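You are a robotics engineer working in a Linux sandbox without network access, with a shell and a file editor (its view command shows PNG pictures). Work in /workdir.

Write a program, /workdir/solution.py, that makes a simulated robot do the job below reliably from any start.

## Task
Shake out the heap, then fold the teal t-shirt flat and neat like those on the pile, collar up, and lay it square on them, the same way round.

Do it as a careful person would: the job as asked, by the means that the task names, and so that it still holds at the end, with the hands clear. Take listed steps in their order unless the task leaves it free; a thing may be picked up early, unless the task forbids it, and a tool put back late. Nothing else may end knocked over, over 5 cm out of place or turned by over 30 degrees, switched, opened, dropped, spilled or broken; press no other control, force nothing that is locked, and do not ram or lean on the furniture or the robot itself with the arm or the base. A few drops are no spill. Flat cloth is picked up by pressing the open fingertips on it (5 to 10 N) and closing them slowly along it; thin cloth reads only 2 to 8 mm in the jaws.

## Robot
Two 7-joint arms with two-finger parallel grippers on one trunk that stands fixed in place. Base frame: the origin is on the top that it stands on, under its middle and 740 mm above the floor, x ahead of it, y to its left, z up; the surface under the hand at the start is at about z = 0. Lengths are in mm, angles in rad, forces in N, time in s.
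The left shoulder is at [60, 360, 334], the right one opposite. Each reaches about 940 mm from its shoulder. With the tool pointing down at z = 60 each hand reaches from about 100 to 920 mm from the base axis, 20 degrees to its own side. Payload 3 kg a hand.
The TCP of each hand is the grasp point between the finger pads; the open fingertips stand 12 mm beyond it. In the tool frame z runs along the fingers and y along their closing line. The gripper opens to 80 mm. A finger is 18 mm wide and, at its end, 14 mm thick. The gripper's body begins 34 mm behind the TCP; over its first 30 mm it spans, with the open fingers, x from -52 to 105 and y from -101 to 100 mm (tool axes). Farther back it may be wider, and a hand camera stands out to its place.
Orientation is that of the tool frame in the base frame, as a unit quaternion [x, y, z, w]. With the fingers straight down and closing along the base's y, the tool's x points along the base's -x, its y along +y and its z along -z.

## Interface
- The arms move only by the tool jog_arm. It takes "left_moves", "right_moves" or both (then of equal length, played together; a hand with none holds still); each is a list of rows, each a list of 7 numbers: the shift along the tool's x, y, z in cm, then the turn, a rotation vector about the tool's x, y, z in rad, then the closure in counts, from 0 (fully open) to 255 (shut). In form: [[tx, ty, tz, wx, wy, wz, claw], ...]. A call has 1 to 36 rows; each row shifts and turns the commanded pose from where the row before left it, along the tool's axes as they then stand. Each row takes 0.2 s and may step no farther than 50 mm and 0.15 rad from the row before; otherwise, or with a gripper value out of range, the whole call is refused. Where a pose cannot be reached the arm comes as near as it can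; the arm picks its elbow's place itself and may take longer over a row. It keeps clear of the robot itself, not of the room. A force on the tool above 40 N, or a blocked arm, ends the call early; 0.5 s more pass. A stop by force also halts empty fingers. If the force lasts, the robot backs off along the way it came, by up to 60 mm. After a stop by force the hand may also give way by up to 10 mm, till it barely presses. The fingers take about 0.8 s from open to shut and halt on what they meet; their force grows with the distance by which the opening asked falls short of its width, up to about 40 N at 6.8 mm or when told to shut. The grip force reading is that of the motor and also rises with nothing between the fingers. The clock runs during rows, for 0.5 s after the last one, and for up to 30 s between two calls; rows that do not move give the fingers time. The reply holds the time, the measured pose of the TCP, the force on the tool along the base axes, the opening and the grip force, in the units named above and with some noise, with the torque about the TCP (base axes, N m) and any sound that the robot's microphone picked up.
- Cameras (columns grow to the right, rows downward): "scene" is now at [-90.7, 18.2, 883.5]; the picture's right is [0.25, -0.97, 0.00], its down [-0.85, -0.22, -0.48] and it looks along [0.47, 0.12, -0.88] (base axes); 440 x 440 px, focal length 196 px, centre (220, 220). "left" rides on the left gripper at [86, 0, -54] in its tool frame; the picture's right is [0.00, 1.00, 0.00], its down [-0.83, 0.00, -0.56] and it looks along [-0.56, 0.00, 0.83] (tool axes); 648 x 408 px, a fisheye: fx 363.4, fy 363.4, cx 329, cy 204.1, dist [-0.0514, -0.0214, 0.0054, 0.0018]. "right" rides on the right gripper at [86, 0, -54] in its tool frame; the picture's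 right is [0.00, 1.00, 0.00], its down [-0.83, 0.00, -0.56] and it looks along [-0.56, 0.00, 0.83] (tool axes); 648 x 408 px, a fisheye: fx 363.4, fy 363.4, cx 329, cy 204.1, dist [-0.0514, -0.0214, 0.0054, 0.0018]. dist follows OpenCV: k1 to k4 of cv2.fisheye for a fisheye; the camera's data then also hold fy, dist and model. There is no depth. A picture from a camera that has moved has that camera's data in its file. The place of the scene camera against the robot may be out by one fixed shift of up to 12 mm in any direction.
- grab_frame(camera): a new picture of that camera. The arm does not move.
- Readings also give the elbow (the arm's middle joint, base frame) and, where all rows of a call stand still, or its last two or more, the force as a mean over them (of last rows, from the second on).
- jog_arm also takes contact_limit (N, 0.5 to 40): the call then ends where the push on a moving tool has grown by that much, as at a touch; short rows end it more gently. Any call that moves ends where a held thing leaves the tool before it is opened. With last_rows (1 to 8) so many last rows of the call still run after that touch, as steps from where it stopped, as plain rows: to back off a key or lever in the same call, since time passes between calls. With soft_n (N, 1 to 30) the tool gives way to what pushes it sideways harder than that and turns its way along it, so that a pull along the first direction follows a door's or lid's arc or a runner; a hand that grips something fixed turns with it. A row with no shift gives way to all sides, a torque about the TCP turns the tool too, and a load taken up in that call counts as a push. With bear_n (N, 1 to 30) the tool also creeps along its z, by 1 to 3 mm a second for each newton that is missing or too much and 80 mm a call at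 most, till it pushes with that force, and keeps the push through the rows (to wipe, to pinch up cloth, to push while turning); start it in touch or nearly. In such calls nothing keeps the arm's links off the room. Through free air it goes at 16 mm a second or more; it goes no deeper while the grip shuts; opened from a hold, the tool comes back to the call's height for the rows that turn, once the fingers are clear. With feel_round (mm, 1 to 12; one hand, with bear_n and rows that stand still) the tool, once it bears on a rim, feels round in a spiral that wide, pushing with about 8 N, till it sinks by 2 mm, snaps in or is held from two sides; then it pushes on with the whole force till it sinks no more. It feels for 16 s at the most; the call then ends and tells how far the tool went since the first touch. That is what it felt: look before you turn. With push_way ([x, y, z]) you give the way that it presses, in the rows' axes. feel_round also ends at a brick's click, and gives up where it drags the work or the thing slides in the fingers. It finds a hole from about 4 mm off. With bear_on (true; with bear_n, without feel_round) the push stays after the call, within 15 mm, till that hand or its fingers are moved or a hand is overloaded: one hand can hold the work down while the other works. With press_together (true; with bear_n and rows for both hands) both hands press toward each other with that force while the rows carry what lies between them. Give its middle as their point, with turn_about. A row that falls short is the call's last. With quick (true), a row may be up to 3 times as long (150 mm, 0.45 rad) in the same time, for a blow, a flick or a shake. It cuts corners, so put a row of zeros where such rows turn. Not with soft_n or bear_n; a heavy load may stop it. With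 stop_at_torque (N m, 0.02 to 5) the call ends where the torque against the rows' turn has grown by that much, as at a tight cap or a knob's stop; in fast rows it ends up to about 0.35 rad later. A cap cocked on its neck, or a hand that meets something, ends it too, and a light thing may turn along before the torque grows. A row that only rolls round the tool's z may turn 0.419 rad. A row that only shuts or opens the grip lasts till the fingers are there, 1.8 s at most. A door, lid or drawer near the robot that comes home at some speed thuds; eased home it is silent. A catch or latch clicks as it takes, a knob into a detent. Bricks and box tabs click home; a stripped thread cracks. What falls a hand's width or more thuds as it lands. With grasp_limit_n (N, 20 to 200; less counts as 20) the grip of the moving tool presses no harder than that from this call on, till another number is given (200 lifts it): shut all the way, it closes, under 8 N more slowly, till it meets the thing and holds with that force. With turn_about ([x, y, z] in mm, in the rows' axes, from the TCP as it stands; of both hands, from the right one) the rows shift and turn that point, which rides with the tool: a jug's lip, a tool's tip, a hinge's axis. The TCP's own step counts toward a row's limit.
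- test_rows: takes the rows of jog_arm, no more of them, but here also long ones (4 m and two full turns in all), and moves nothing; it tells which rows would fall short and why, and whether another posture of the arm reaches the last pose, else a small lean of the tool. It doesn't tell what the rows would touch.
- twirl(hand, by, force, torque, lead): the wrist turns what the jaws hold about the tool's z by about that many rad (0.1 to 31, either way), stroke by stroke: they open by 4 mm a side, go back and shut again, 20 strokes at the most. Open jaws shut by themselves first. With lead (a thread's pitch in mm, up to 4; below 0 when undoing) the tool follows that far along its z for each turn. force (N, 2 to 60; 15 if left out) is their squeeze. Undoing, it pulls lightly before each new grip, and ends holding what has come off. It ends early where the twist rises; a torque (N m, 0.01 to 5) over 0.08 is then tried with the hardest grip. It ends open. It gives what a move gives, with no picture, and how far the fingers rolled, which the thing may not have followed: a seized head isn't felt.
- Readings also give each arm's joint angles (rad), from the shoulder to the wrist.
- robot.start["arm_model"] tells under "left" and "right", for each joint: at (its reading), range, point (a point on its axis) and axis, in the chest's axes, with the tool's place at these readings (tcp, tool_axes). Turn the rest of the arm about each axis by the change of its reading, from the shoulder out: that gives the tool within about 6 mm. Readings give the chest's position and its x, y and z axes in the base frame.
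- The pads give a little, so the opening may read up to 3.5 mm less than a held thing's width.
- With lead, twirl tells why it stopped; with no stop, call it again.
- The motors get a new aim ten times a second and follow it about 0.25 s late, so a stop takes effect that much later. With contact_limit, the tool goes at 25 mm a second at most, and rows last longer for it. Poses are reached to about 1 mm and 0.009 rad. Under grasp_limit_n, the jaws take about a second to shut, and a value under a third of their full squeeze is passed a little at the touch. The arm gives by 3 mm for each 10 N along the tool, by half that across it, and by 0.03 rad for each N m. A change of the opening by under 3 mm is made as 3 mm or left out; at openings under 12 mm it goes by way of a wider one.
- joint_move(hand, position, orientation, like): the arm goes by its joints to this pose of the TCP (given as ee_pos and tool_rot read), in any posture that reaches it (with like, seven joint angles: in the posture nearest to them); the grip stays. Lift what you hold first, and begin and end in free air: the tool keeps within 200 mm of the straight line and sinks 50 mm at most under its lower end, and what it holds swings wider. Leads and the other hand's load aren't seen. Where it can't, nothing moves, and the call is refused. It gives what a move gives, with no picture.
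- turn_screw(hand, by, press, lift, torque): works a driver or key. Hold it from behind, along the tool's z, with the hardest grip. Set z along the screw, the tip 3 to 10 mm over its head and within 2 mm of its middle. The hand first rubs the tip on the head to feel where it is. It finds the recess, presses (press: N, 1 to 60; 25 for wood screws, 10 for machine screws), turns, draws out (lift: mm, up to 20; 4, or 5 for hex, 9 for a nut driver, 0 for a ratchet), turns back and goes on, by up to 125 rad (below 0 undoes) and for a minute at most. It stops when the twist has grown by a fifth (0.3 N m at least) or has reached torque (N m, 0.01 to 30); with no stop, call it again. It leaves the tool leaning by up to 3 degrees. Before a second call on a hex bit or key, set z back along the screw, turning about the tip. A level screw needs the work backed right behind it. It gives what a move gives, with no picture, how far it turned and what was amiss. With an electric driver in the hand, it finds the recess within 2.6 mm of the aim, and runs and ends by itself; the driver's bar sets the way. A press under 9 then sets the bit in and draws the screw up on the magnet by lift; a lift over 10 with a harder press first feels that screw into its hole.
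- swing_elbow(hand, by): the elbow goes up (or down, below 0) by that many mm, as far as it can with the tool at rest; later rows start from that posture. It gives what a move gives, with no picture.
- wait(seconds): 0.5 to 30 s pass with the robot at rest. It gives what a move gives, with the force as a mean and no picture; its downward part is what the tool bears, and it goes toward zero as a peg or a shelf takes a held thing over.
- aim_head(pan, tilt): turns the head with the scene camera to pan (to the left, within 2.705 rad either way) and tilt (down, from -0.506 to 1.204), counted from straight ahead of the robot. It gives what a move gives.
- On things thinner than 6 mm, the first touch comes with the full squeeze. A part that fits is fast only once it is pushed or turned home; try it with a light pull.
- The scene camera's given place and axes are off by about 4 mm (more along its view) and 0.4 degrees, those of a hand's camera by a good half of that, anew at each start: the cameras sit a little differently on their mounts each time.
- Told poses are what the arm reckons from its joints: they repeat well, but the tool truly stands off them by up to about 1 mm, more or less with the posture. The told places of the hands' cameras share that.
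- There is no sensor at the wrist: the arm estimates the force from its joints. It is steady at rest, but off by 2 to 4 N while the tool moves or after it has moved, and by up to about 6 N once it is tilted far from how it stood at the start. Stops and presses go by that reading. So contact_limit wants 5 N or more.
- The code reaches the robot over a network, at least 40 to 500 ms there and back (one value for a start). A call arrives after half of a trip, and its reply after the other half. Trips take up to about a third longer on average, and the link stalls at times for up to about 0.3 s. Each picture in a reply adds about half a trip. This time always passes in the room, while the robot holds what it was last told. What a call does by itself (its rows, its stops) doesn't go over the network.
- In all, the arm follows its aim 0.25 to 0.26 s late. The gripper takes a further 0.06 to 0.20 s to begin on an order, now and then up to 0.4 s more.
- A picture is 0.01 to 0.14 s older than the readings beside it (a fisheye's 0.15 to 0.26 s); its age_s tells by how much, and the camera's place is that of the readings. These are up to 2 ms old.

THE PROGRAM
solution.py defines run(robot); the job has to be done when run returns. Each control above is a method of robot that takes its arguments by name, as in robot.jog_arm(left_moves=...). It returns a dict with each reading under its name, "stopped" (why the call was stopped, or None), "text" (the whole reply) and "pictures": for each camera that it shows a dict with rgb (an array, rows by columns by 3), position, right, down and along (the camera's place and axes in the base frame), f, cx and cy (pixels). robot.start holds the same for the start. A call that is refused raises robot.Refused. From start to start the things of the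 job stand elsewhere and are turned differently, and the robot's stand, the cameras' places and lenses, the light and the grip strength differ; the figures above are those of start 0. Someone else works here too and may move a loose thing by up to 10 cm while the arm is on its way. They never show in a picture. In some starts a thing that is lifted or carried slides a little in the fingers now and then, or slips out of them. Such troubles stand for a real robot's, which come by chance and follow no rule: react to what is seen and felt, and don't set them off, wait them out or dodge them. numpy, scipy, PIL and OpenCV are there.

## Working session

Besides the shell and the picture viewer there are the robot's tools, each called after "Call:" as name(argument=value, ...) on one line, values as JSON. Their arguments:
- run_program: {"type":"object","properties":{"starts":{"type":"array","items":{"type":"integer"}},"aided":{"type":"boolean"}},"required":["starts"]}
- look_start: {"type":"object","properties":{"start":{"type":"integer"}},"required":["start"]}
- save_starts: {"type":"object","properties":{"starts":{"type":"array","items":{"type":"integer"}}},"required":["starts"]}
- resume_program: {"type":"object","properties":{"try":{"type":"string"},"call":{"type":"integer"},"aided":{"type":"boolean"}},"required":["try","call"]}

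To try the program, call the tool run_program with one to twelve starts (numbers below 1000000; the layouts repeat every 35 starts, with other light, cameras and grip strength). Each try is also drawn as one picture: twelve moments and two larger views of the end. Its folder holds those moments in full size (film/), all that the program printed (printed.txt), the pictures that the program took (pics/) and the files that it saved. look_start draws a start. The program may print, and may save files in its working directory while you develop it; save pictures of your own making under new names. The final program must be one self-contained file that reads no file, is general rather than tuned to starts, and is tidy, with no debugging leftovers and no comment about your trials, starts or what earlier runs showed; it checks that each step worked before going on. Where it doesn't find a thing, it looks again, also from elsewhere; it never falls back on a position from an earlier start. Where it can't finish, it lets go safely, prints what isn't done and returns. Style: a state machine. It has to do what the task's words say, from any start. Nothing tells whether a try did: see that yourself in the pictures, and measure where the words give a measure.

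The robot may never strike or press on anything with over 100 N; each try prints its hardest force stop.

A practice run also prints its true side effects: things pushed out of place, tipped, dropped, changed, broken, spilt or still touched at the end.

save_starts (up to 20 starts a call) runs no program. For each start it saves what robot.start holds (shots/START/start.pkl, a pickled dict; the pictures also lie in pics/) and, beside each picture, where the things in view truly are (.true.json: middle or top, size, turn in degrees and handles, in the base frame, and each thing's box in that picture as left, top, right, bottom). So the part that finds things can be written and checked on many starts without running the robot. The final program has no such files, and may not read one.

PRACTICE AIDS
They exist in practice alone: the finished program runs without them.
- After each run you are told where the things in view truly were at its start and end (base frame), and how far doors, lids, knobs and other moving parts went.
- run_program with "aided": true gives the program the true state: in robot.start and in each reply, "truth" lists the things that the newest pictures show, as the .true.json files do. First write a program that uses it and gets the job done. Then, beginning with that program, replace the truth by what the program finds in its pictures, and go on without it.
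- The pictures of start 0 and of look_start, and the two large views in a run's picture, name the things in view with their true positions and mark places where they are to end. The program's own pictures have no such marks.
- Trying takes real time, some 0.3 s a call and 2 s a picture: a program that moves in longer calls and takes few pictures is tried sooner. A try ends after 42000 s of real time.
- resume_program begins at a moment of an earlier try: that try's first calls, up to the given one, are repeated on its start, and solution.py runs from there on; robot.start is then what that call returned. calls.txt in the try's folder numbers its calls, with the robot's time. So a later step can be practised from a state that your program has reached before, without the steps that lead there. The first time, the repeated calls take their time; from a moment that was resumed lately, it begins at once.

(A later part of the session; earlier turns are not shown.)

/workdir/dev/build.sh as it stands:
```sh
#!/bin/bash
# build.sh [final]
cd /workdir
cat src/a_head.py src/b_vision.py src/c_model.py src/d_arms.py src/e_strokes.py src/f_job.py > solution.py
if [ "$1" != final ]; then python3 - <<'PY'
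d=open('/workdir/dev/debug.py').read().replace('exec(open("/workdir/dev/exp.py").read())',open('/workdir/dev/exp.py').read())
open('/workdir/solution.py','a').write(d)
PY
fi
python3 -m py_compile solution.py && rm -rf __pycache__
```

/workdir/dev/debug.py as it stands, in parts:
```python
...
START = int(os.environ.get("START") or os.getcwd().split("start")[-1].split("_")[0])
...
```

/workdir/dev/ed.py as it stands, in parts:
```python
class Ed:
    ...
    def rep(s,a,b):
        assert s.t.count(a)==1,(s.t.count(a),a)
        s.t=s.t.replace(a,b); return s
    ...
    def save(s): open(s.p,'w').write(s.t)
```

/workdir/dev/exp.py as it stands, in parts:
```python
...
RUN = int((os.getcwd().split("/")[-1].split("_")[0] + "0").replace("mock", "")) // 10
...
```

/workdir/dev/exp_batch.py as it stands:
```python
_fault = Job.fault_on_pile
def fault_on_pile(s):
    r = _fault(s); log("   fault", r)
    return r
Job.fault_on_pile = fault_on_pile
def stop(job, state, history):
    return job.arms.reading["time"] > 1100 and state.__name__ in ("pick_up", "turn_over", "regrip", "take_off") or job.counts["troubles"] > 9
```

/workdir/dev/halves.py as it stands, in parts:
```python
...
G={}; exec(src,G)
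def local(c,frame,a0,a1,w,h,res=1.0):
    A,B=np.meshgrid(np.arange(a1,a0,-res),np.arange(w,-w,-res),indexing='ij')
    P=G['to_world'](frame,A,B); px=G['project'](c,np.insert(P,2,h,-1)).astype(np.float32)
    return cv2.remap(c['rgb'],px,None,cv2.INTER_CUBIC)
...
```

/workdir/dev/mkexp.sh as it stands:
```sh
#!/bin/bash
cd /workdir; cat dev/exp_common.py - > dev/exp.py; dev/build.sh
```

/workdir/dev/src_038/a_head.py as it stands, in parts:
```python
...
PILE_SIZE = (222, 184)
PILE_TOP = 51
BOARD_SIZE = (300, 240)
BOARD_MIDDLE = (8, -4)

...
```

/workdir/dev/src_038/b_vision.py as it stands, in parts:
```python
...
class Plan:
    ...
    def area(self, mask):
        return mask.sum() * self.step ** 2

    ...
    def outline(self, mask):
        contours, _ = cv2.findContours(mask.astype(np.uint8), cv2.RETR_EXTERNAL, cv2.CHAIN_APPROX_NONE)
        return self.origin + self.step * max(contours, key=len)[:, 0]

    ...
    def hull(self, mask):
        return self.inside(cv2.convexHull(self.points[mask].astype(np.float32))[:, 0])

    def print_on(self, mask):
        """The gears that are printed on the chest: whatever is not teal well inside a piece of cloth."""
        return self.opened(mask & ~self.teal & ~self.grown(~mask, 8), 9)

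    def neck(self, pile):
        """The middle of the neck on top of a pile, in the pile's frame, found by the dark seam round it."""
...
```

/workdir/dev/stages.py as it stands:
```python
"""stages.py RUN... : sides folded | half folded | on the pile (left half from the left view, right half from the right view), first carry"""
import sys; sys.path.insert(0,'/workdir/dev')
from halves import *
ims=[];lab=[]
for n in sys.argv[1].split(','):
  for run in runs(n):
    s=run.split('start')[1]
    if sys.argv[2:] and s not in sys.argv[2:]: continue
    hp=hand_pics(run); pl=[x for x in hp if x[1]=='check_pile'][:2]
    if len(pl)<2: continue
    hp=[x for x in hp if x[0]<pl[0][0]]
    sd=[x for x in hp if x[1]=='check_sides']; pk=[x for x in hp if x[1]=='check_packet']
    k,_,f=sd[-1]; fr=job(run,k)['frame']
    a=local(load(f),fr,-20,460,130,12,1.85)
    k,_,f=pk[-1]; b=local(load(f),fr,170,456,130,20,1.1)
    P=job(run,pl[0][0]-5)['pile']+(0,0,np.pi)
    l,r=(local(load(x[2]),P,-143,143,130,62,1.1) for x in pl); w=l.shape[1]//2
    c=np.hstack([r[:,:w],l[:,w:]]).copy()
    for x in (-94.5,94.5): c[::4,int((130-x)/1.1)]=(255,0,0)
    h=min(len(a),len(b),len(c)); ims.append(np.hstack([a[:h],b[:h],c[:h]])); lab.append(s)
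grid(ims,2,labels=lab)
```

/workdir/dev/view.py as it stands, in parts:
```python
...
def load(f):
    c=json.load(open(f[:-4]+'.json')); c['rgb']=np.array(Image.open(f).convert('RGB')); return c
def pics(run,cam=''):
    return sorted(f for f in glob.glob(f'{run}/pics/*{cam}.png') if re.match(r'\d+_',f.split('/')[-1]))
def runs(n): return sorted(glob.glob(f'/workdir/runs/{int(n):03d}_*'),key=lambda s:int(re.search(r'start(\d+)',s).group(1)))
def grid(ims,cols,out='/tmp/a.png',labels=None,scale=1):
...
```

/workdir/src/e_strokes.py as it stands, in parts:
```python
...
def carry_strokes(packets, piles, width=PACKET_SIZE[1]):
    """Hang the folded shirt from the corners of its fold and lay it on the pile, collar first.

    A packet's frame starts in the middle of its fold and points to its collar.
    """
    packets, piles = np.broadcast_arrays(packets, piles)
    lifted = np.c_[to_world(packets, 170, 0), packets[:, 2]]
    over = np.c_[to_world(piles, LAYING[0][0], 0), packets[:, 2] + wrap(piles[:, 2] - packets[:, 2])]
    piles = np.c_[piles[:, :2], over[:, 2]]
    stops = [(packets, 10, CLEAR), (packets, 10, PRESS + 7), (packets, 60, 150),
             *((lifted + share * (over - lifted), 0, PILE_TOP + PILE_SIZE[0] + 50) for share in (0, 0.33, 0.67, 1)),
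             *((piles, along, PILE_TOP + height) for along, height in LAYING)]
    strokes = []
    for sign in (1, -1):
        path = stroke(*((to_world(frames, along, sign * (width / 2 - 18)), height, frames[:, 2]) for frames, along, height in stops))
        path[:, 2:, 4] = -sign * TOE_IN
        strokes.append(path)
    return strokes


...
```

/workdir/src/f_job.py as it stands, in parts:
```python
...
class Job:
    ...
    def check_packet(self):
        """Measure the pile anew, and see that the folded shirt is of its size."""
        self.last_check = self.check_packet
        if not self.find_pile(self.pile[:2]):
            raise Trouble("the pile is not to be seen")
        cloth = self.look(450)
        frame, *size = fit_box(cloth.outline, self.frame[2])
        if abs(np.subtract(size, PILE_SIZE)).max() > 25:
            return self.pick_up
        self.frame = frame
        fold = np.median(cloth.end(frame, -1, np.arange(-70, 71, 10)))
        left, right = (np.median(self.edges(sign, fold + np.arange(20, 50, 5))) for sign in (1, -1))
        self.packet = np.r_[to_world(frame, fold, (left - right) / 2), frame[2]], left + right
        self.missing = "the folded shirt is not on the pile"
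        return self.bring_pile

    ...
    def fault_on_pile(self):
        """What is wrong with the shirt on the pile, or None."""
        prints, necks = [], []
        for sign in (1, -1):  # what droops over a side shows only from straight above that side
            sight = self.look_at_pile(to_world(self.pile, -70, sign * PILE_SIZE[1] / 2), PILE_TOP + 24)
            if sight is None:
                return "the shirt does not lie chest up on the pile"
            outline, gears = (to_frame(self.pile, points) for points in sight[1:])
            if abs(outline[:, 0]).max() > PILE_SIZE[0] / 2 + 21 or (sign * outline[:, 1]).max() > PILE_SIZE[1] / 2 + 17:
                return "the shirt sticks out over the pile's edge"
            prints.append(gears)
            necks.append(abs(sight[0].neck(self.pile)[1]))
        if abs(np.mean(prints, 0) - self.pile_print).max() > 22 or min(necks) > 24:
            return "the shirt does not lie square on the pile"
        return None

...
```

```bash
cd /workdir && grep -h -E "   (sides|packet|onpile|fault)" runs/038_start{173,165,168,171}/log.txt; echo; grep -h "   packet" runs/03[3-8]_*/log.txt | sort | uniq | awk '{print $2,$3,$4}' | tr -d '[].' | tr '\n' ';'; python3 dev/stages.py 038 173 165 168 171
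```

```text
   sides [1] [[80, 86, 86, 88, 89], [159, 162, 166, 232, 185]] collar [[435, 45], [428, -45]]
   sides [1, -1] [[88, 89, 90, 91, 90], [87, 90, 90, 91, 92]] collar [[434, 46], [428, -46]]
   packet [217. 190.]
   onpile [-111. -113.] [113.  92.] print [ -3. -19.] neck [-100.  -24.]
   onpile [-110. -112.] [114.  90.] print [ -2. -12.] neck [-98. -15.]
   fault the shirt sticks out over the pile's edge
   sides [1] [[74, 74, 76, 76, 77], [157, 159, 160, 235, 193]] collar [[438, 51], [432, -51]]
   sides [1, -1] [[77, 77, 78, 79, 77], [77, 79, 79, 76, 78]] collar [[440, 50], [433, -50]]
   packet [221. 161.]
   onpile [-110. -101.] [123.  92.] print [13. -9.] neck [-81. -33.]
   onpile [-110.  -98.] [123.  81.] print [ 9. -7.] neck [-79. -22.]
   fault None
   sides [1] [[85, 92, 93, 94, 101], [161, 160, 166, 232, 202]] collar [[439, 49], [439, -49]]
   sides [1, -1] [[81, 90, 92, 95, 102], [81, 80, 81, 80, 81]] collar [[433, 49], [433, -49]]
   packet [217. 191.]
   packet [216. 190.]
   onpile [-114.  -93.] [119. 105.] print [ -1. -14.] neck [-102.  -14.]
   onpile [-114.  -95.] [119. 111.] print [-1. -3.] neck [-97.  -5.]
   fault None
   onpile [-117.  -94.] [118. 103.] print [-4. -9.] neck [-104.  -17.]
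   sides [1] [[91, 94, 95, 97, 95], [159, 160, 165, 228, 194]] collar [[440, 46], [434, -46]]
   sides [1, -1] [[76, 84, 90, 94, 94], [81, 75, 77, 74, 75]] collar [[434, 50], [431, -50]]
   packet [220. 184.]
   packet [218. 184.]
   onpile [-110.  -92.] [120.  96.] print [ -2. -18.] neck [-87. -18.]
   onpile [-109.  -94.] [122. 100.] print [ 11. -20.] neck [-86. -11.]
   fault None
   onpile [-103.  -91.] [122.  96.] print [  1. -15.] neck [-85. -17.]
   sides [1] [[75, 70, 70, 69, 69], [158, 159, 163, 229, 179]] collar [[437, 46], [431, -46]]
   sides [1, -1] [[88, 83, 79, 74, 71], [90, 95, 99, 104, 107]] collar [[436, 46], [427, -46]]
   packet [219. 198.]
   onpile [-110.  -93.] [115.  94.] print [5. 2.] neck [-91. -18.]
   onpile [-111. -102.] [114.  90.] print [4. 7.] neck [-92. -11.]
   fault None

210 184 ;211 172 ;211 175 ;211 179 ;211 181 ;211 182 ;211 187 ;212 187 ;213 171 ;213 174 ;213 184 ;213 185 ;213 186 ;213 189 ;214 177 ;214 178 ;214 185 ;214 186 ;214 189 ;214 190 ;215 181 ;215 187 ;215 188 ;215 189 ;216 175 ;216 184 ;216 185 ;216 186 ;216 187 ;216 188 ;216 190 ;217 175 ;217 181 ;217 183 ;217 184 ;217 188 ;217 190 ;217 191 ;218 180 ;218 184 ;218 186 ;218 189 ;219 186 ;219 189 ;219 191 ;219 198 ;220 184 ;220 188 ;221 161 ;221 178 ;221 180 ;221 187 ;221 190 ;222 178 ;222 193 ;223 189 ;
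```

View /tmp/a.png

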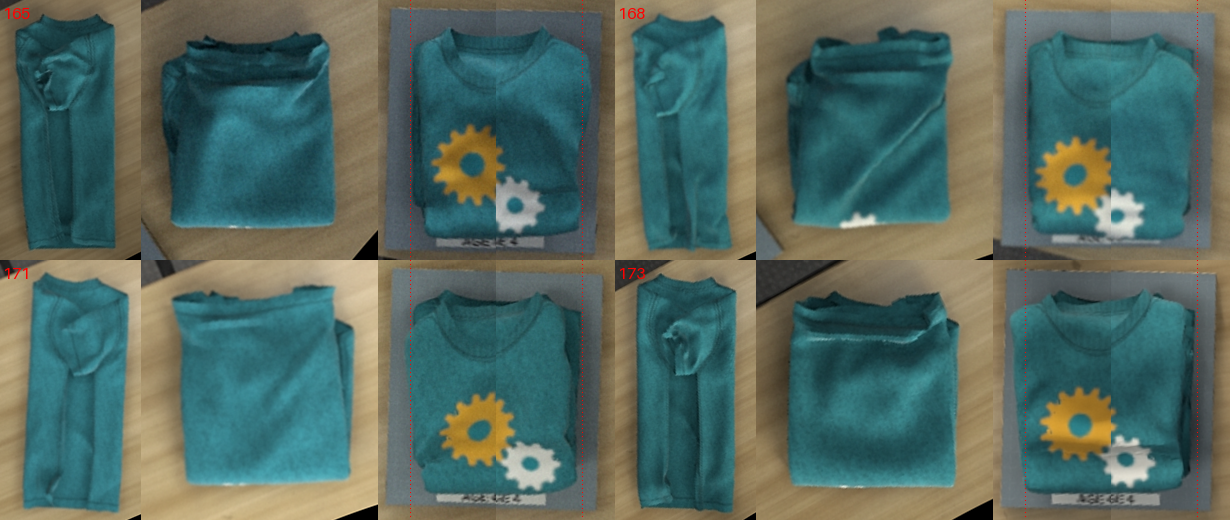

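```bash
cd /workdir && cat dev/ed.py dev/results.py dev/jobs.py dev/view.py; grep -h "   sides \[-\?1, -\?1\]" runs/03[3-8]_*/log.txt | python3 -c "
import sys,re,numpy as np
R=[]
for l in sys.stdin:
    n=list(map(int,re.findall(r'-?\d+',l)))
    a=np.array(n[2:7]);b=np.array(n[7:12]);ref=80+0.022*np.array([30,120,210,300,370])
    first,second=(a,b) if n[0]==1 else (b,a)
    R.append(((first-ref)[2:].mean(),(second-ref)[2:].mean()))
R=np.array(R);np.set_printoptions(precision=0,suppress=True,linewidth=200)
print(len(R));print(np.sort(R[:,0]));print(np.sort(R[:,1]));print(np.sort(R.sum(1)));print(np.sort((R[:,0]-R[:,1])/2))
"; ls runs/038_start173 | head -20; ls runs/038_start174/pics | tail -12
```

```text
class Ed:
    def __init__(s,name): s.p='/workdir/'+name; s.t=open(s.p).read()
    def rep(s,a,b):
        assert s.t.count(a)==1,(s.t.count(a),a)
        s.t=s.t.replace(a,b); return s
    def between(s,a,b,new):
        i=s.t.index(a); j=s.t.index(b,i); s.t=s.t[:i]+new+s.t[j:]; return s
    def save(s): open(s.p,'w').write(s.t)
"""results.py RUN: the laid shirt from above (first check_pile picture of the last carry) and from the side"""
import sys; sys.path.insert(0,'/workdir/dev')
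from seq import *
from PIL import Image
ims=[];lab=[]
for run in runs(sys.argv[1]):
    hp=[h for h in hand_pics(run) if h[1]=='check_pile']
    if not hp: continue
    sides=sorted(glob.glob(run+'/side_*.png'))
    k,st,f=hp[-3 if sides else -2]
    c=load(f); L=open(run+'/log.txt').read().split('STATE check_pile')[-1]
    P=np.array(re.search(r'pile \[([^\]]*)\] frame',L).group(1).split(),float)
    try: im=top(c,P[0]-160,P[0]+160,P[1]-160,P[1]+160,res=1.0,z=65)
    except TypeError: im=top(c,P[0]-160,P[0]+160,P[1]-160,P[1]+160,res=1.0)
    ims.append(im); lab.append(run.split('start')[1])
    if sides and len(sys.argv)>2:
        s=np.array(Image.open(sides[-1]))[:320,164:484]; ims.append(s); lab.append('')
grid(ims,4,labels=lab)
import sys,pickle,glob; sys.path.insert(0,'/workdir/dev')
from mock import Mock
from armdata import *
np.set_printoptions(precision=2,suppress=True,linewidth=200)
def job_at(run,call):
    d='/workdir/runs/'+run; job=Job(Mock(0))
    job.__dict__.update(pickle.load(open(sorted(glob.glob(d+'/job_*.pkl'))[1],'rb')))
    job.table=plan=Plan([pickle.load(open(d+'/overview.pkl','rb'))],(400,0),800,0.0,5.0)
    heap=min(plan.blobs(plan.teal,8000),key=lambda b:norm(plan.points[b].mean(0)-job.where))
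    job.room=find_room(plan,heap,beside(board_under(job.pile),BOARD_SIZE,plan.points)<20)
    job.__dict__.update(pickle.load(open(d+'/job_%03d.pkl'%call,'rb')))
    return job
import sys, json, glob, re, numpy as np, cv2
sys.path.insert(0,'/workdir/dev')
from geo import *
from PIL import Image, ImageDraw
def load(f):
    c=json.load(open(f[:-4]+'.json')); c['rgb']=np.array(Image.open(f).convert('RGB')); return c
def pics(run,cam=''):
    return sorted(f for f in glob.glob(f'{run}/pics/*{cam}.png') if re.match(r'\d+_',f.split('/')[-1]))
def runs(n): return sorted(glob.glob(f'/workdir/runs/{int(n):03d}_*'),key=lambda s:int(re.search(r'start(\d+)',s).group(1)))
def grid(ims,cols,out='/tmp/a.png',labels=None,scale=1):
    ims=[Image.fromarray(i) if isinstance(i,np.ndarray) else i for i in ims]
    if scale!=1: ims=[i.resize((int(i.width*scale),int(i.height*scale)),Image.BICUBIC) for i in ims]
    w=max(i.width for i in ims); h=max(i.height for i in ims)
    W=Image.new('RGB',(w*cols,h*((len(ims)+cols-1)//cols)))
    for k,i in enumerate(ims):
        i=i.copy()
        if labels: ImageDraw.Draw(i).text((3,3),str(labels[k]),fill='red',font_size=16)
        W.paste(i,(w*(k%cols),h*(k//cols)))
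    W.save(out)
44
[-391.  -14.  -12.  -12.   -8.   -8.   -8.   -6.   -6.   -5.   -5.   -5.   -4.   -4.   -4.   -4.   -3.   -3.   -3.   -3.   -2.   -2.   -2.   -2.   -1.   -0.   -0.   -0.    0.    2.    2.    2.    3.
    4.    4.    5.    5.    5.    6.    6.    7.    8.    8.   10.]
[-389.  -11.   -9.   -6.   -5.   -4.   -4.   -4.   -3.   -3.   -3.   -2.   -1.   -1.   -0.   -0.    0.    1.    1.    2.    2.    2.    2.    2.    3.    3.    3.    4.    4.    5.    6.    6.    6.
    6.    7.    7.    7.    7.    7.    8.    8.    9.   11.   17.]
[-780.  -17.   -8.   -8.   -8.   -7.   -7.   -5.   -5.   -5.   -4.   -2.   -2.   -2.   -2.   -1.   -1.   -0.    1.    1.    1.    2.    2.    2.    2.    2.    2.    2.    3.    3.    4.    4.    4.
    4.    4.    5.    5.    6.    7.    8.    8.    8.    9.    9.]
[-14. -10. -10.  -9.  -7.  -6.  -6.  -5.  -5.  -5.  -5.  -4.  -4.  -4.  -3.  -3.  -3.  -2.  -2.  -2.  -2.  -1.  -1.  -1.  -1.  -1.  -0.  -0.   0.   0.   0.   1.   1.   1.   1.   2.   2.   3.   4.
   4.   6.   7.   8.   9.]
calls.txt
film
film.png
job_000.pkl
job_005.pkl
job_011.pkl
job_015.pkl
job_021.pkl
job_030.pkl
job_032.pkl
job_041.pkl
job_045.pkl
job_054.pkl
job_060.pkl
job_069.pkl
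job_072.pkl
job_084.pkl
job_088.pkl
job_101.pkl
job_108.pkl
122_left.json
122_left.png
124_right.json
124_right.png
143_scene.json
143_scene.png
145_left.json
145_left.png
147_left.json
147_left.png
155_left.json
155_left.png
```

```bash
cd /workdir && cat dev/seq.py dev/stages.py dev/skew.py; cat runs/038_start174/calls.txt | tail -32 | cut -c1-200; cat runs/038_start174/printed.txt; ls runs/038_start174 runs/038_start174/film
```

```text
"""seq.py RUN START... : top views of each hand picture of a try, with the state it was taken in"""
import sys; sys.path.insert(0,'/workdir/dev')
from view import *
def states(run):
    out={}; st=''
    for l in open(run+'/log.txt'):
        if l.startswith('STATE'): st=l.split()[1]
        m=re.match(r"\s+(\d+) grab_frame \{'camera': '(\w+)'",l)
        if m: out[int(m.group(1))]=(st,m.group(2))
    return out
def hand_pics(run):
    st=[(k,v) for k,v in sorted(states(run).items()) if v[1]!='scene']
    fs=[f for f in pics(run) if 'scene' not in f and not f.split('/')[-1].startswith('000')]
    return [(k,v[0],f) for (k,v),f in zip(st,fs)]
if __name__=='__main__':
    ims=[];lab=[]
    for s in sys.argv[2:]:
        run=f'/workdir/runs/{int(sys.argv[1]):03d}_start{s}'
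        hp=hand_pics(run)
        for i,(k,st,f) in enumerate(hp):
            if st=='survey' or (i+1<len(hp) and hp[i+1][0]==k+2 and hp[i+1][1]==st and st!='check') or k<9: continue
            c=load(f); p=c['position']; ims.append(top(c,p[0]-300,p[0]+300,p[1]-300,p[1]+300,res=2.4)); lab.append(f'{s} {k} {st}')
    grid(ims,6,labels=lab)
"""stages.py RUN... : sides folded | half folded | on the pile (left half from the left view, right half from the right view), first carry"""
import sys; sys.path.insert(0,'/workdir/dev')
from halves import *
ims=[];lab=[]
for n in sys.argv[1].split(','):
  for run in runs(n):
    s=run.split('start')[1]
    if sys.argv[2:] and s not in sys.argv[2:]: continue
    hp=hand_pics(run); pl=[x for x in hp if x[1]=='check_pile'][:2]
    if len(pl)<2: continue
    hp=[x for x in hp if x[0]<pl[0][0]]
    sd=[x for x in hp if x[1]=='check_sides']; pk=[x for x in hp if x[1]=='check_packet']
    k,_,f=sd[-1]; fr=job(run,k)['frame']
    a=local(load(f),fr,-20,460,130,12,1.85)
    k,_,f=pk[-1]; b=local(load(f),fr,170,456,130,20,1.1)
    P=job(run,pl[0][0]-5)['pile']+(0,0,np.pi)
    l,r=(local(load(x[2]),P,-143,143,130,62,1.1) for x in pl); w=l.shape[1]//2
    c=np.hstack([r[:,:w],l[:,w:]]).copy()
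    for x in (-94.5,94.5): c[::4,int((130-x)/1.1)]=(255,0,0)
    h=min(len(a),len(b),len(c)); ims.append(np.hstack([a[:h],b[:h],c[:h]])); lab.append(s)
grid(ims,2,labels=lab)
"""skew.py RUN... : where the collar lay in the packet's frame, against where the neck ended on the pile"""
import sys; sys.path.insert(0,'/workdir/dev')
from halves import *
np.set_printoptions(precision=2,suppress=True,linewidth=200)
tw,tf=G['to_world'],G['to_frame']; R=[]
for n in sys.argv[1:]:
  for run in runs(n):
    T=open(run+'/log.txt',errors='ignore').read().split('STATE ')[1:]
    for i,t in enumerate(T):
        N=re.findall(r'onpile \[([^\]]*)\] \[([^\]]*)\] print \[([^\]]*)\] neck \[([^\]]*)\]',t)
        if not t.startswith('check_pile') or len(N)<2: continue
        N=np.array([' '.join(x).split() for x in N[:2]],float)
        call=lambda name:int([u for u in T[:i] if u.startswith(name)][-1].split()[2])
        S=job(run,call('fold_half'))['frame']; C=job(run,call('carry')); P,w=C['packet']; pile=C['pile']
        carry=[u for u in T[:i] if u.startswith('carry')][-1]
        g=re.findall(r"jog 8 .*?\('l', \[[^\]]*\], ([\d.]+).*?\('r', \[[^\]]*\], ([\d.]+)",carry); g=np.array(g[0] if g else (0,0),float)
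        h=re.findall(r"array\(\[([^\]]*)\]",carry); lean=[float(x.split(',')[4]) for x in h[-2:]]
        r=[tf(P,tw(S,420,0))[1],tf(P,tw(S,205,0))[1],N[:,7].mean(),N[:,5].mean(),N[:,6].mean(),N[1,1],N[0,3],w,G['wrap'](pile[2]-P[2]),*g,*lean,*pile[:2]]
        R.append(r); print(run.split('/')[-1][1:].replace('_start',' ').ljust(8),'collar %4.0f fold %4.0f | neck %4.0f print %4.0f along %4.0f ext %4.0f %4.0f | w %3.0f turn %5.2f grips %4.1f %4.1f leans %5.2f %5.2f pile %3.0f %3.0f'%tuple(r))
R=np.array(R); print('mean',R.mean(0)); print('std',R.std(0)); print('corr with neck',np.corrcoef(R.T)[2]); print('fit',np.polyfit(R[:,0],R[:,2],1),(R[:,2]-R[:,0]).std())
94 314.2 s joint_move
95 314.5 s grab_frame
96 318.7 s jog_arm
97 318.9 s grab_frame
98 324.4 s jog_arm
99 325.8 s joint_move
100 327.9 s joint_move
101 329.7 s jog_arm
102 329.9 s test_rows
103 332.2 s jog_arm
104 338.6 s jog_arm
105 342.9 s jog_arm
106 350.8 s jog_arm
107 357.7 s jog_arm
108 361.2 s jog_arm
109 362.9 s jog_arm
110 364.3 s jog_arm
111 370.1 s jog_arm
112 371.4 s aim_head
113 371.6 s grab_frame
114 375.0 s jog_arm
115 375.2 s grab_frame
116 377.4 s jog_arm
117 377.6 s grab_frame
118 382.8 s jog_arm
119 384.6 s jog_arm
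120 386.0 s jog_arm
121 390.8 s jog_arm
122 392.9 s jog_arm
123 398.2 s jog_arm
124 398.5 s grab_frame
125 401.5 s jog_arm
pick_up make_room spread turn_over fold_side fold_side fold_half carry return_pile return_pile
runs/038_start174:
calls.txt
film
film.png
job_000.pkl
job_005.pkl
job_011.pkl
job_015.pkl
job_021.pkl
job_029.pkl
job_031.pkl
job_040.pkl
job_045.pkl
job_054.pkl
job_059.pkl
job_068.pkl
job_070.pkl
job_082.pkl
job_087.pkl
job_092.pkl
job_097.pkl
job_110.pkl
job_117.pkl
job_124.pkl
log.txt
overview.pkl
pics
printed.txt
solution.py

runs/038_start174/film:
00_0s.png
01_33s.png
02_67s.png
03_87s.png
04_107s.png
05_135s.png
06_174s.png
07_210s.png
08_256s.png
09_303s.png
10_361s.png
11_402s.png
```

```bash
cd /workdir && cat dev/halves.py | head -30; cat > dev/judge.py <<'EOF'
"""judge.py RUN [START...]: the end result of each try, from its pictures alone (no log needed)"""
import sys; sys.path.insert(0,'/workdir/dev')
from halves import *
np.set_printoptions(precision=0,suppress=True,linewidth=200)
tw,tf,Plan,norm=G['to_world'],G['to_frame'],G['Plan'],G['norm']
def sight(c,near,top):
    plan=Plan([c],near,300,top-12,1.5)
    blobs=[plan.hull(b) for b in plan.blobs(plan.teal,12000)]
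    b=min(blobs,key=lambda b:norm(plan.points[b].mean(0)-near),default=None)
    if b is None or plan.area(plan.print_on(b))<1500: return None
    return plan,plan.outline(b),plan.points[plan.print_on(b)].mean(0)
def lays(run):
    fs=[f for f in pics(run) if not f.split('/')[-1].startswith('000')]
    fs.sort(key=lambda f:int(f.split('/')[-1].split('_')[0]))
    out=[]
    for i,f in enumerate(fs):
        if 'scene' not in f or i<4 or i+2>=len(fs) or any('scene' in g for g in fs[i+1:i+3]): continue
        cs=[load(g) for g in fs[i+1:i+3]]
        if any(abs(c['position'][2]-450)>130 for c in cs): continue
        near=np.mean([c['position'][:2] for c in cs],0)+(40,0)
        s=sight(cs[0],near,75)
        if s is None: continue
        near=s[1].mean(0)
        for g in fs[max(i-9,0):i][::-1]:
            if 'scene' in g: continue
            s=sight(load(g),near,51)
            if s is None: continue
            P,*size=G['fit_box'](s[1],G['bearing'](s[2]-s[1].mean(0)))
            if abs(np.subtract(size,G['PILE_SIZE'])).max()<15 and norm(P[:2]-near)<50:
                out.append((P,s,cs)); break
    return out
if __name__=='__main__':
  ims=[];lab=[]
  for run in runs(sys.argv[1]):
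    st=run.split('start')[1]
    if sys.argv[2:] and st not in sys.argv[2:]: continue
    calls=open(run+'/calls.txt').read().strip().split('\n')[-1].split()
    L=lays(run)
    print(st,'calls',calls[0],'t',calls[1],'lays',len(L),open(run+'/printed.txt').read().strip()[:0])
    for P,s0,cs in L:
        S=[sight(c,tw(P,-70,g*92),75) for c,g in zip(cs,(1,-1))]
        if any(s is None for s in S): print('    no sight'); continue
        O=[tf(P,s[1]) for s in S]
        print('    along',np.array([min(o[:,0].min() for o in O),max(o[:,0].max() for o in O)]),'across',np.array([O[1][:,1].min(),O[0][:,1].max()]),
              'print',np.mean([tf(P,s[2]) for s in S],0)-tf(P,s0[2]),'neck',*[s[0].neck(P) for s in S],'own neck',s0[0].neck(P))
    if L:
        P,s0,cs=L[-1]; Q=P+(0,0,np.pi)
        l,r=(local(c,Q,-143,143,130,62,0.9) for c in cs); w=l.shape[1]//2
        c=np.hstack([r[:,:w],l[:,w:]]).copy()
        for x in (-94.5,94.5): c[::4,int((130-x)/0.9)]=(255,0,0)
        for x in (-114.5,114.5): c[int((143-x)/0.9),::4]=(255,0,0)
        ims.append(c); lab.append(st)
  grid(ims,4,labels=lab)
EOF
python3 dev/judge.py 038
```

```text
"""halves.py RUN: top views in the shirt's frame: after both side folds, after half fold, on the pile"""
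import sys; sys.path.insert(0,'/workdir/dev')
from view import *
from seq import hand_pics
import pickle
src=open('/workdir/solution.py').read().split('# ================= development only')[0]
G={}; exec(src,G)
def local(c,frame,a0,a1,w,h,res=1.0):
    A,B=np.meshgrid(np.arange(a1,a0,-res),np.arange(w,-w,-res),indexing='ij')
    P=G['to_world'](frame,A,B); px=G['project'](c,np.insert(P,2,h,-1)).astype(np.float32)
    return cv2.remap(c['rgb'],px,None,cv2.INTER_CUBIC)
def job(run,k):
    fs=sorted(glob.glob(run+'/job_*.pkl')); f=([f for f in fs if int(f[-7:-4])>=k]+fs[-1:])[0]
    return pickle.load(open(f,'rb'))
if __name__=='__main__':
  ims=[];lab=[]
  for run in runs(sys.argv[1]):
    s=run.split('start')[1]
    if sys.argv[2:] and s not in sys.argv[2:]: continue
    hp=hand_pics(run)
    sd=[x for x in hp if x[1]=='check_sides']; pk=[x for x in hp if x[1]=='check_packet']; pl=[x for x in hp if x[1]=='check_pile']
    if not pl: continue
    k,_,f=sd[-1]; fr=job(run,k)['frame']
    ims.append(local(load(f),fr,-20,460,150,12,1.4)); lab.append(f'{s} {k}')
    k,_,f=pk[1]; ims.append(local(load(f),fr,160,460,150,20,1.4)); lab.append(f'{s} {k}')
    k,_,f=pl[0]; ims.append(local(load(f),job(run,k-3)['pile']+(0,0,np.pi),-150,150,150,70,1.4)); lab.append(f'{s} {k}')
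  grid(ims,6,labels=lab)
152 calls 132 t 405.8 lays 1 
    along [-107.  126.] across [-97.  93.] print [ -3. -11.] neck [-93.   0.] [-94.  -1.] own neck [-92.   3.]
160 calls 110 t 335.3 lays 1 
    along [-109.  127.] across [-85. 111.] print [4. 7.] neck [-94.  20.] [-93.  28.] own neck [-96.   5.]
162 calls 245 t 824.5 lays 1 
    along [-123.  114.] across [-95. 104.] print [-19.   2.] neck [-116.   10.] [-112.   13.] own neck [-99.  -2.]
163 calls 224 t 717.3 lays 1 
    along [-104.  126.] across [-93.  96.] print [ 2. -6.] neck [-95.  -8.] [-95.   3.] own neck [-95.   3.]
164 calls 120 t 372.3 lays 1 
    along [-111.  117.] across [-95.  94.] print [1. 3.] neck [-99.  -9.] [-100.   -7.] own neck [-98.  -1.]
165 calls 128 t 415.2 lays 1 
    along [-115.  119.] across [-94. 105.] print [-1. -9.] neck [-102.  -14.] [-97.  -5.] own neck [-99.  -1.]
167 calls 356 t 1187.2 lays 1 
    along [-116.  117.] across [-98.  95.] print [0. 2.] neck [-96. -11.] [-96.  -4.] own neck [-99.  -1.]
168 calls 132 t 374.0 lays 1 
    along [-110.  123.] across [-94.  96.] print [  5. -18.] neck [-86. -17.] [-86. -11.] own neck [-98.  -2.]
169 calls 131 t 434.5 lays 1 
    along [-105.  126.] across [-79. 115.] print [21. -4.] neck [-80.   3.] [-80.  12.] own neck [-100.   14.]
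171 calls 107 t 338.3 lays 1 
    along [-110.  116.] across [-102.   94.] print [4. 4.] neck [-91. -18.] [-91. -11.] own neck [-98.  -1.]
173 calls 357 t 1146.2 lays 2 
    along [-111.  116.] across [-97. 107.] print [  8. -26.] neck [-98. -10.] [-98.  -2.] own neck [-101.   29.]
    along [-108.  125.] across [-86. 104.] print [ 21. -17.] neck [-79. -23.] [-78. -11.] own neck [-102.   24.]
174 calls 125 t 401.5 lays 1 
    along [-112.  118.] across [-93.  93.] print [-6. -2.] neck [-99.   2.] [-100.    5.] own neck [-94.   3.]
```

View /tmp/a.png

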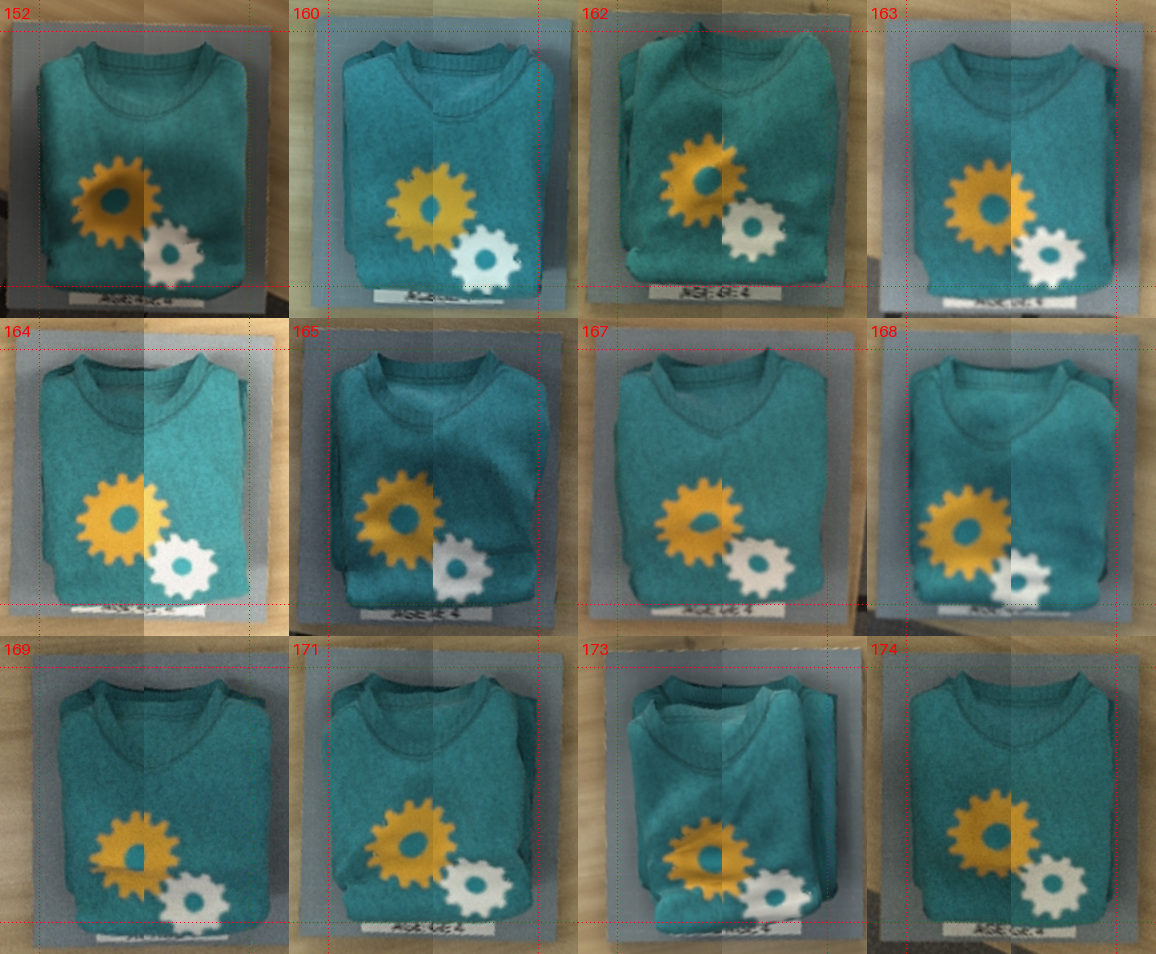

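```bash
cd /workdir && python3 - <<'EOF'
import sys; sys.path.insert(0,'dev')
from ed import Ed
Ed('src/a_head.py').rep("PILE_TOP = 51\n","PILE_TOP = 51\nPILE_NECK = (-98, 0)\n").save()
e=Ed('src/f_job.py')
e.rep("""        if abs(np.subtract(size, PILE_SIZE)).max() > 25:
            return self.pick_up""","""        if abs(np.subtract(size, PILE_SIZE)).max() > 18:
            return self.pick_up""")
e.rep("""        prints, necks = [], []
""","""        offsets = []
""")
e.rep("""            prints.append(gears)
            necks.append(abs(sight[0].neck(self.pile)[1]))
        if abs(np.mean(prints, 0) - self.pile_print).max() > 22 or min(necks) > 24:
""","""            offsets.append([gears - self.pile_print, sight[0].neck(self.pile) - PILE_NECK])
        if abs(np.mean(offsets, 0)).max() > 21:
""")
e.save()
e=Ed('dev/judge.py')
e.rep("and norm(P[:2]-near)<50:","and norm(P[:2]-near)<50 and norm(np.array(load(g)['position'][:2])-P[:2]-(25,0))<75:")
e.save()
EOF
dev/build.sh final; python3 dev/judge.py 038; grep -n "def fault_on_pile" -A 18 solution.py
```

```text
152 calls 132 t 405.8 lays 1 
    along [-116.  116.] across [-97.  93.] print [-5. -5.] neck [-102.    1.] [-103.   -2.] own neck [-98.  -2.]
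160 calls 110 t 335.3 lays 1 
    along [-111.  125.] across [-97. 100.] print [4. 6.] neck [-96.   8.] [-95.  18.] own neck [-99.  -2.]
162 calls 245 t 824.5 lays 1 
    along [-123.  114.] across [-95. 104.] print [-19.   2.] neck [-116.   10.] [-112.   13.] own neck [-99.  -2.]
163 calls 224 t 717.3 lays 1 
    along [-111.  118.] across [-97.  91.] print [-2. -4.] neck [-102.  -13.] [-101.   -2.] own neck [-99.  -3.]
164 calls 120 t 372.3 lays 1 
    along [-111.  117.] across [-95.  94.] print [1. 3.] neck [-99.  -9.] [-100.   -7.] own neck [-98.  -1.]
165 calls 128 t 415.2 lays 1 
    along [-115.  119.] across [-94. 105.] print [-1. -9.] neck [-102.  -14.] [-97.  -5.] own neck [-99.  -1.]
167 calls 356 t 1187.2 lays 1 
    along [-116.  117.] across [-98.  95.] print [0. 2.] neck [-96. -11.] [-96.  -4.] own neck [-99.  -1.]
168 calls 132 t 374.0 lays 1 
    along [-110.  123.] across [-94.  96.] print [  5. -18.] neck [-86. -17.] [-86. -11.] own neck [-98.  -2.]
169 calls 131 t 434.5 lays 1 
    along [-111.  122.] across [-97.  98.] print [ 9. -7.] neck [-85. -12.] [-84.  -5.] own neck [-99.  -1.]
171 calls 107 t 338.3 lays 1 
    along [-110.  116.] across [-102.   94.] print [4. 4.] neck [-91. -18.] [-91. -11.] own neck [-98.  -1.]
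173 calls 357 t 1146.2 lays 2 
    along [-111.  113.] across [-112.   92.] print [ -2. -15.] neck [-100.  -24.] [-100.  -16.] own neck [-99.  -1.]
    along [-111.  122.] across [-98.  92.] print [11. -8.] neck [-81. -33.] [-80. -21.] own neck [-99.  -1.]
174 calls 125 t 401.5 lays 1 
    along [-116.  115.] across [-95.  91.] print [-5.  2.] neck [-102.    1.] [-103.    4.] own neck [-98.  -1.]
1490:    def fault_on_pile(self):
1491-        """What is wrong with the shirt on the pile, or None."""
1492-        offsets = []
1493-        for sign in (1, -1):  # what droops over a side shows only from straight above that side
1494-            sight = self.look_at_pile(to_world(self.pile, -70, sign * PILE_SIZE[1] / 2), PILE_TOP + 24)
1495-            if sight is None:
1496-                return "the shirt does not lie chest up on the pile"
1497-            outline, gears = (to_frame(self.pile, points) for points in sight[1:])
1498-            if abs(outline[:, 0]).max() > PILE_SIZE[0] / 2 + 21 or (sign * outline[:, 1]).max() > PILE_SIZE[1] / 2 + 17:
1499-                return "the shirt sticks out over the pile's edge"
1500-            offsets.append([gears - self.pile_print, sight[0].neck(self.pile) - PILE_NECK])
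1501-        if abs(np.mean(offsets, 0)).max() > 21:
1502-            return "the shirt does not lie square on the pile"
1503-        return None
1504-
1505-    def check_pile(self):
1506-        """See that the shirt has left the table and lies square on the pile, with nothing sticking out."""
1507-        self.last_check = self.check_pile
1508-        astray = self.shirt_in(self.overview(), (400, 0), 800, 5.0)
```

```bash
cd /workdir && cp -r src dev/src_039 && dev/mkexp.sh < dev/exp_batch.py && timeout 500 python3 dev/mock.py 13 30 2 2>&1 | tail -8 | cut -c1-400; dev/build.sh final; tail -12 solution.py; grep -c "" solution.py
```

```text
13: pick_up make_room spread turn_over fold_side fold_side fold_half carry take_off make_room spread turn_over fold_side fold_side fold_half carry take_off make_room spread turn_over fold_side fold_side fold_half carry return_pile return_pile
30: pick_up make_room spread turn_over fold_side fold_side fold_half carry return_pile return_pile
2: pick_up make_room spread turn_over fold_side fold_side fold_half carry take_off make_room spread turn_over fold_side fold_side fold_half carry take_off make_room spread turn_over fold_side fold_side fold_half carry return_pile return_pile
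                break
        return state is None


def run(robot):
    job = Job(robot)
    if not job.work(job.survey, MOST_STEPS, MOST_TROUBLES):
        job.work(job.give_up, 8, 2)
    if job.missing:
        print(f"Not done: {job.missing}. Last trouble: {job.trouble}.")
    if job.home is not None:
        print("Not done: the pile's board is not back in its place.")
1597
```

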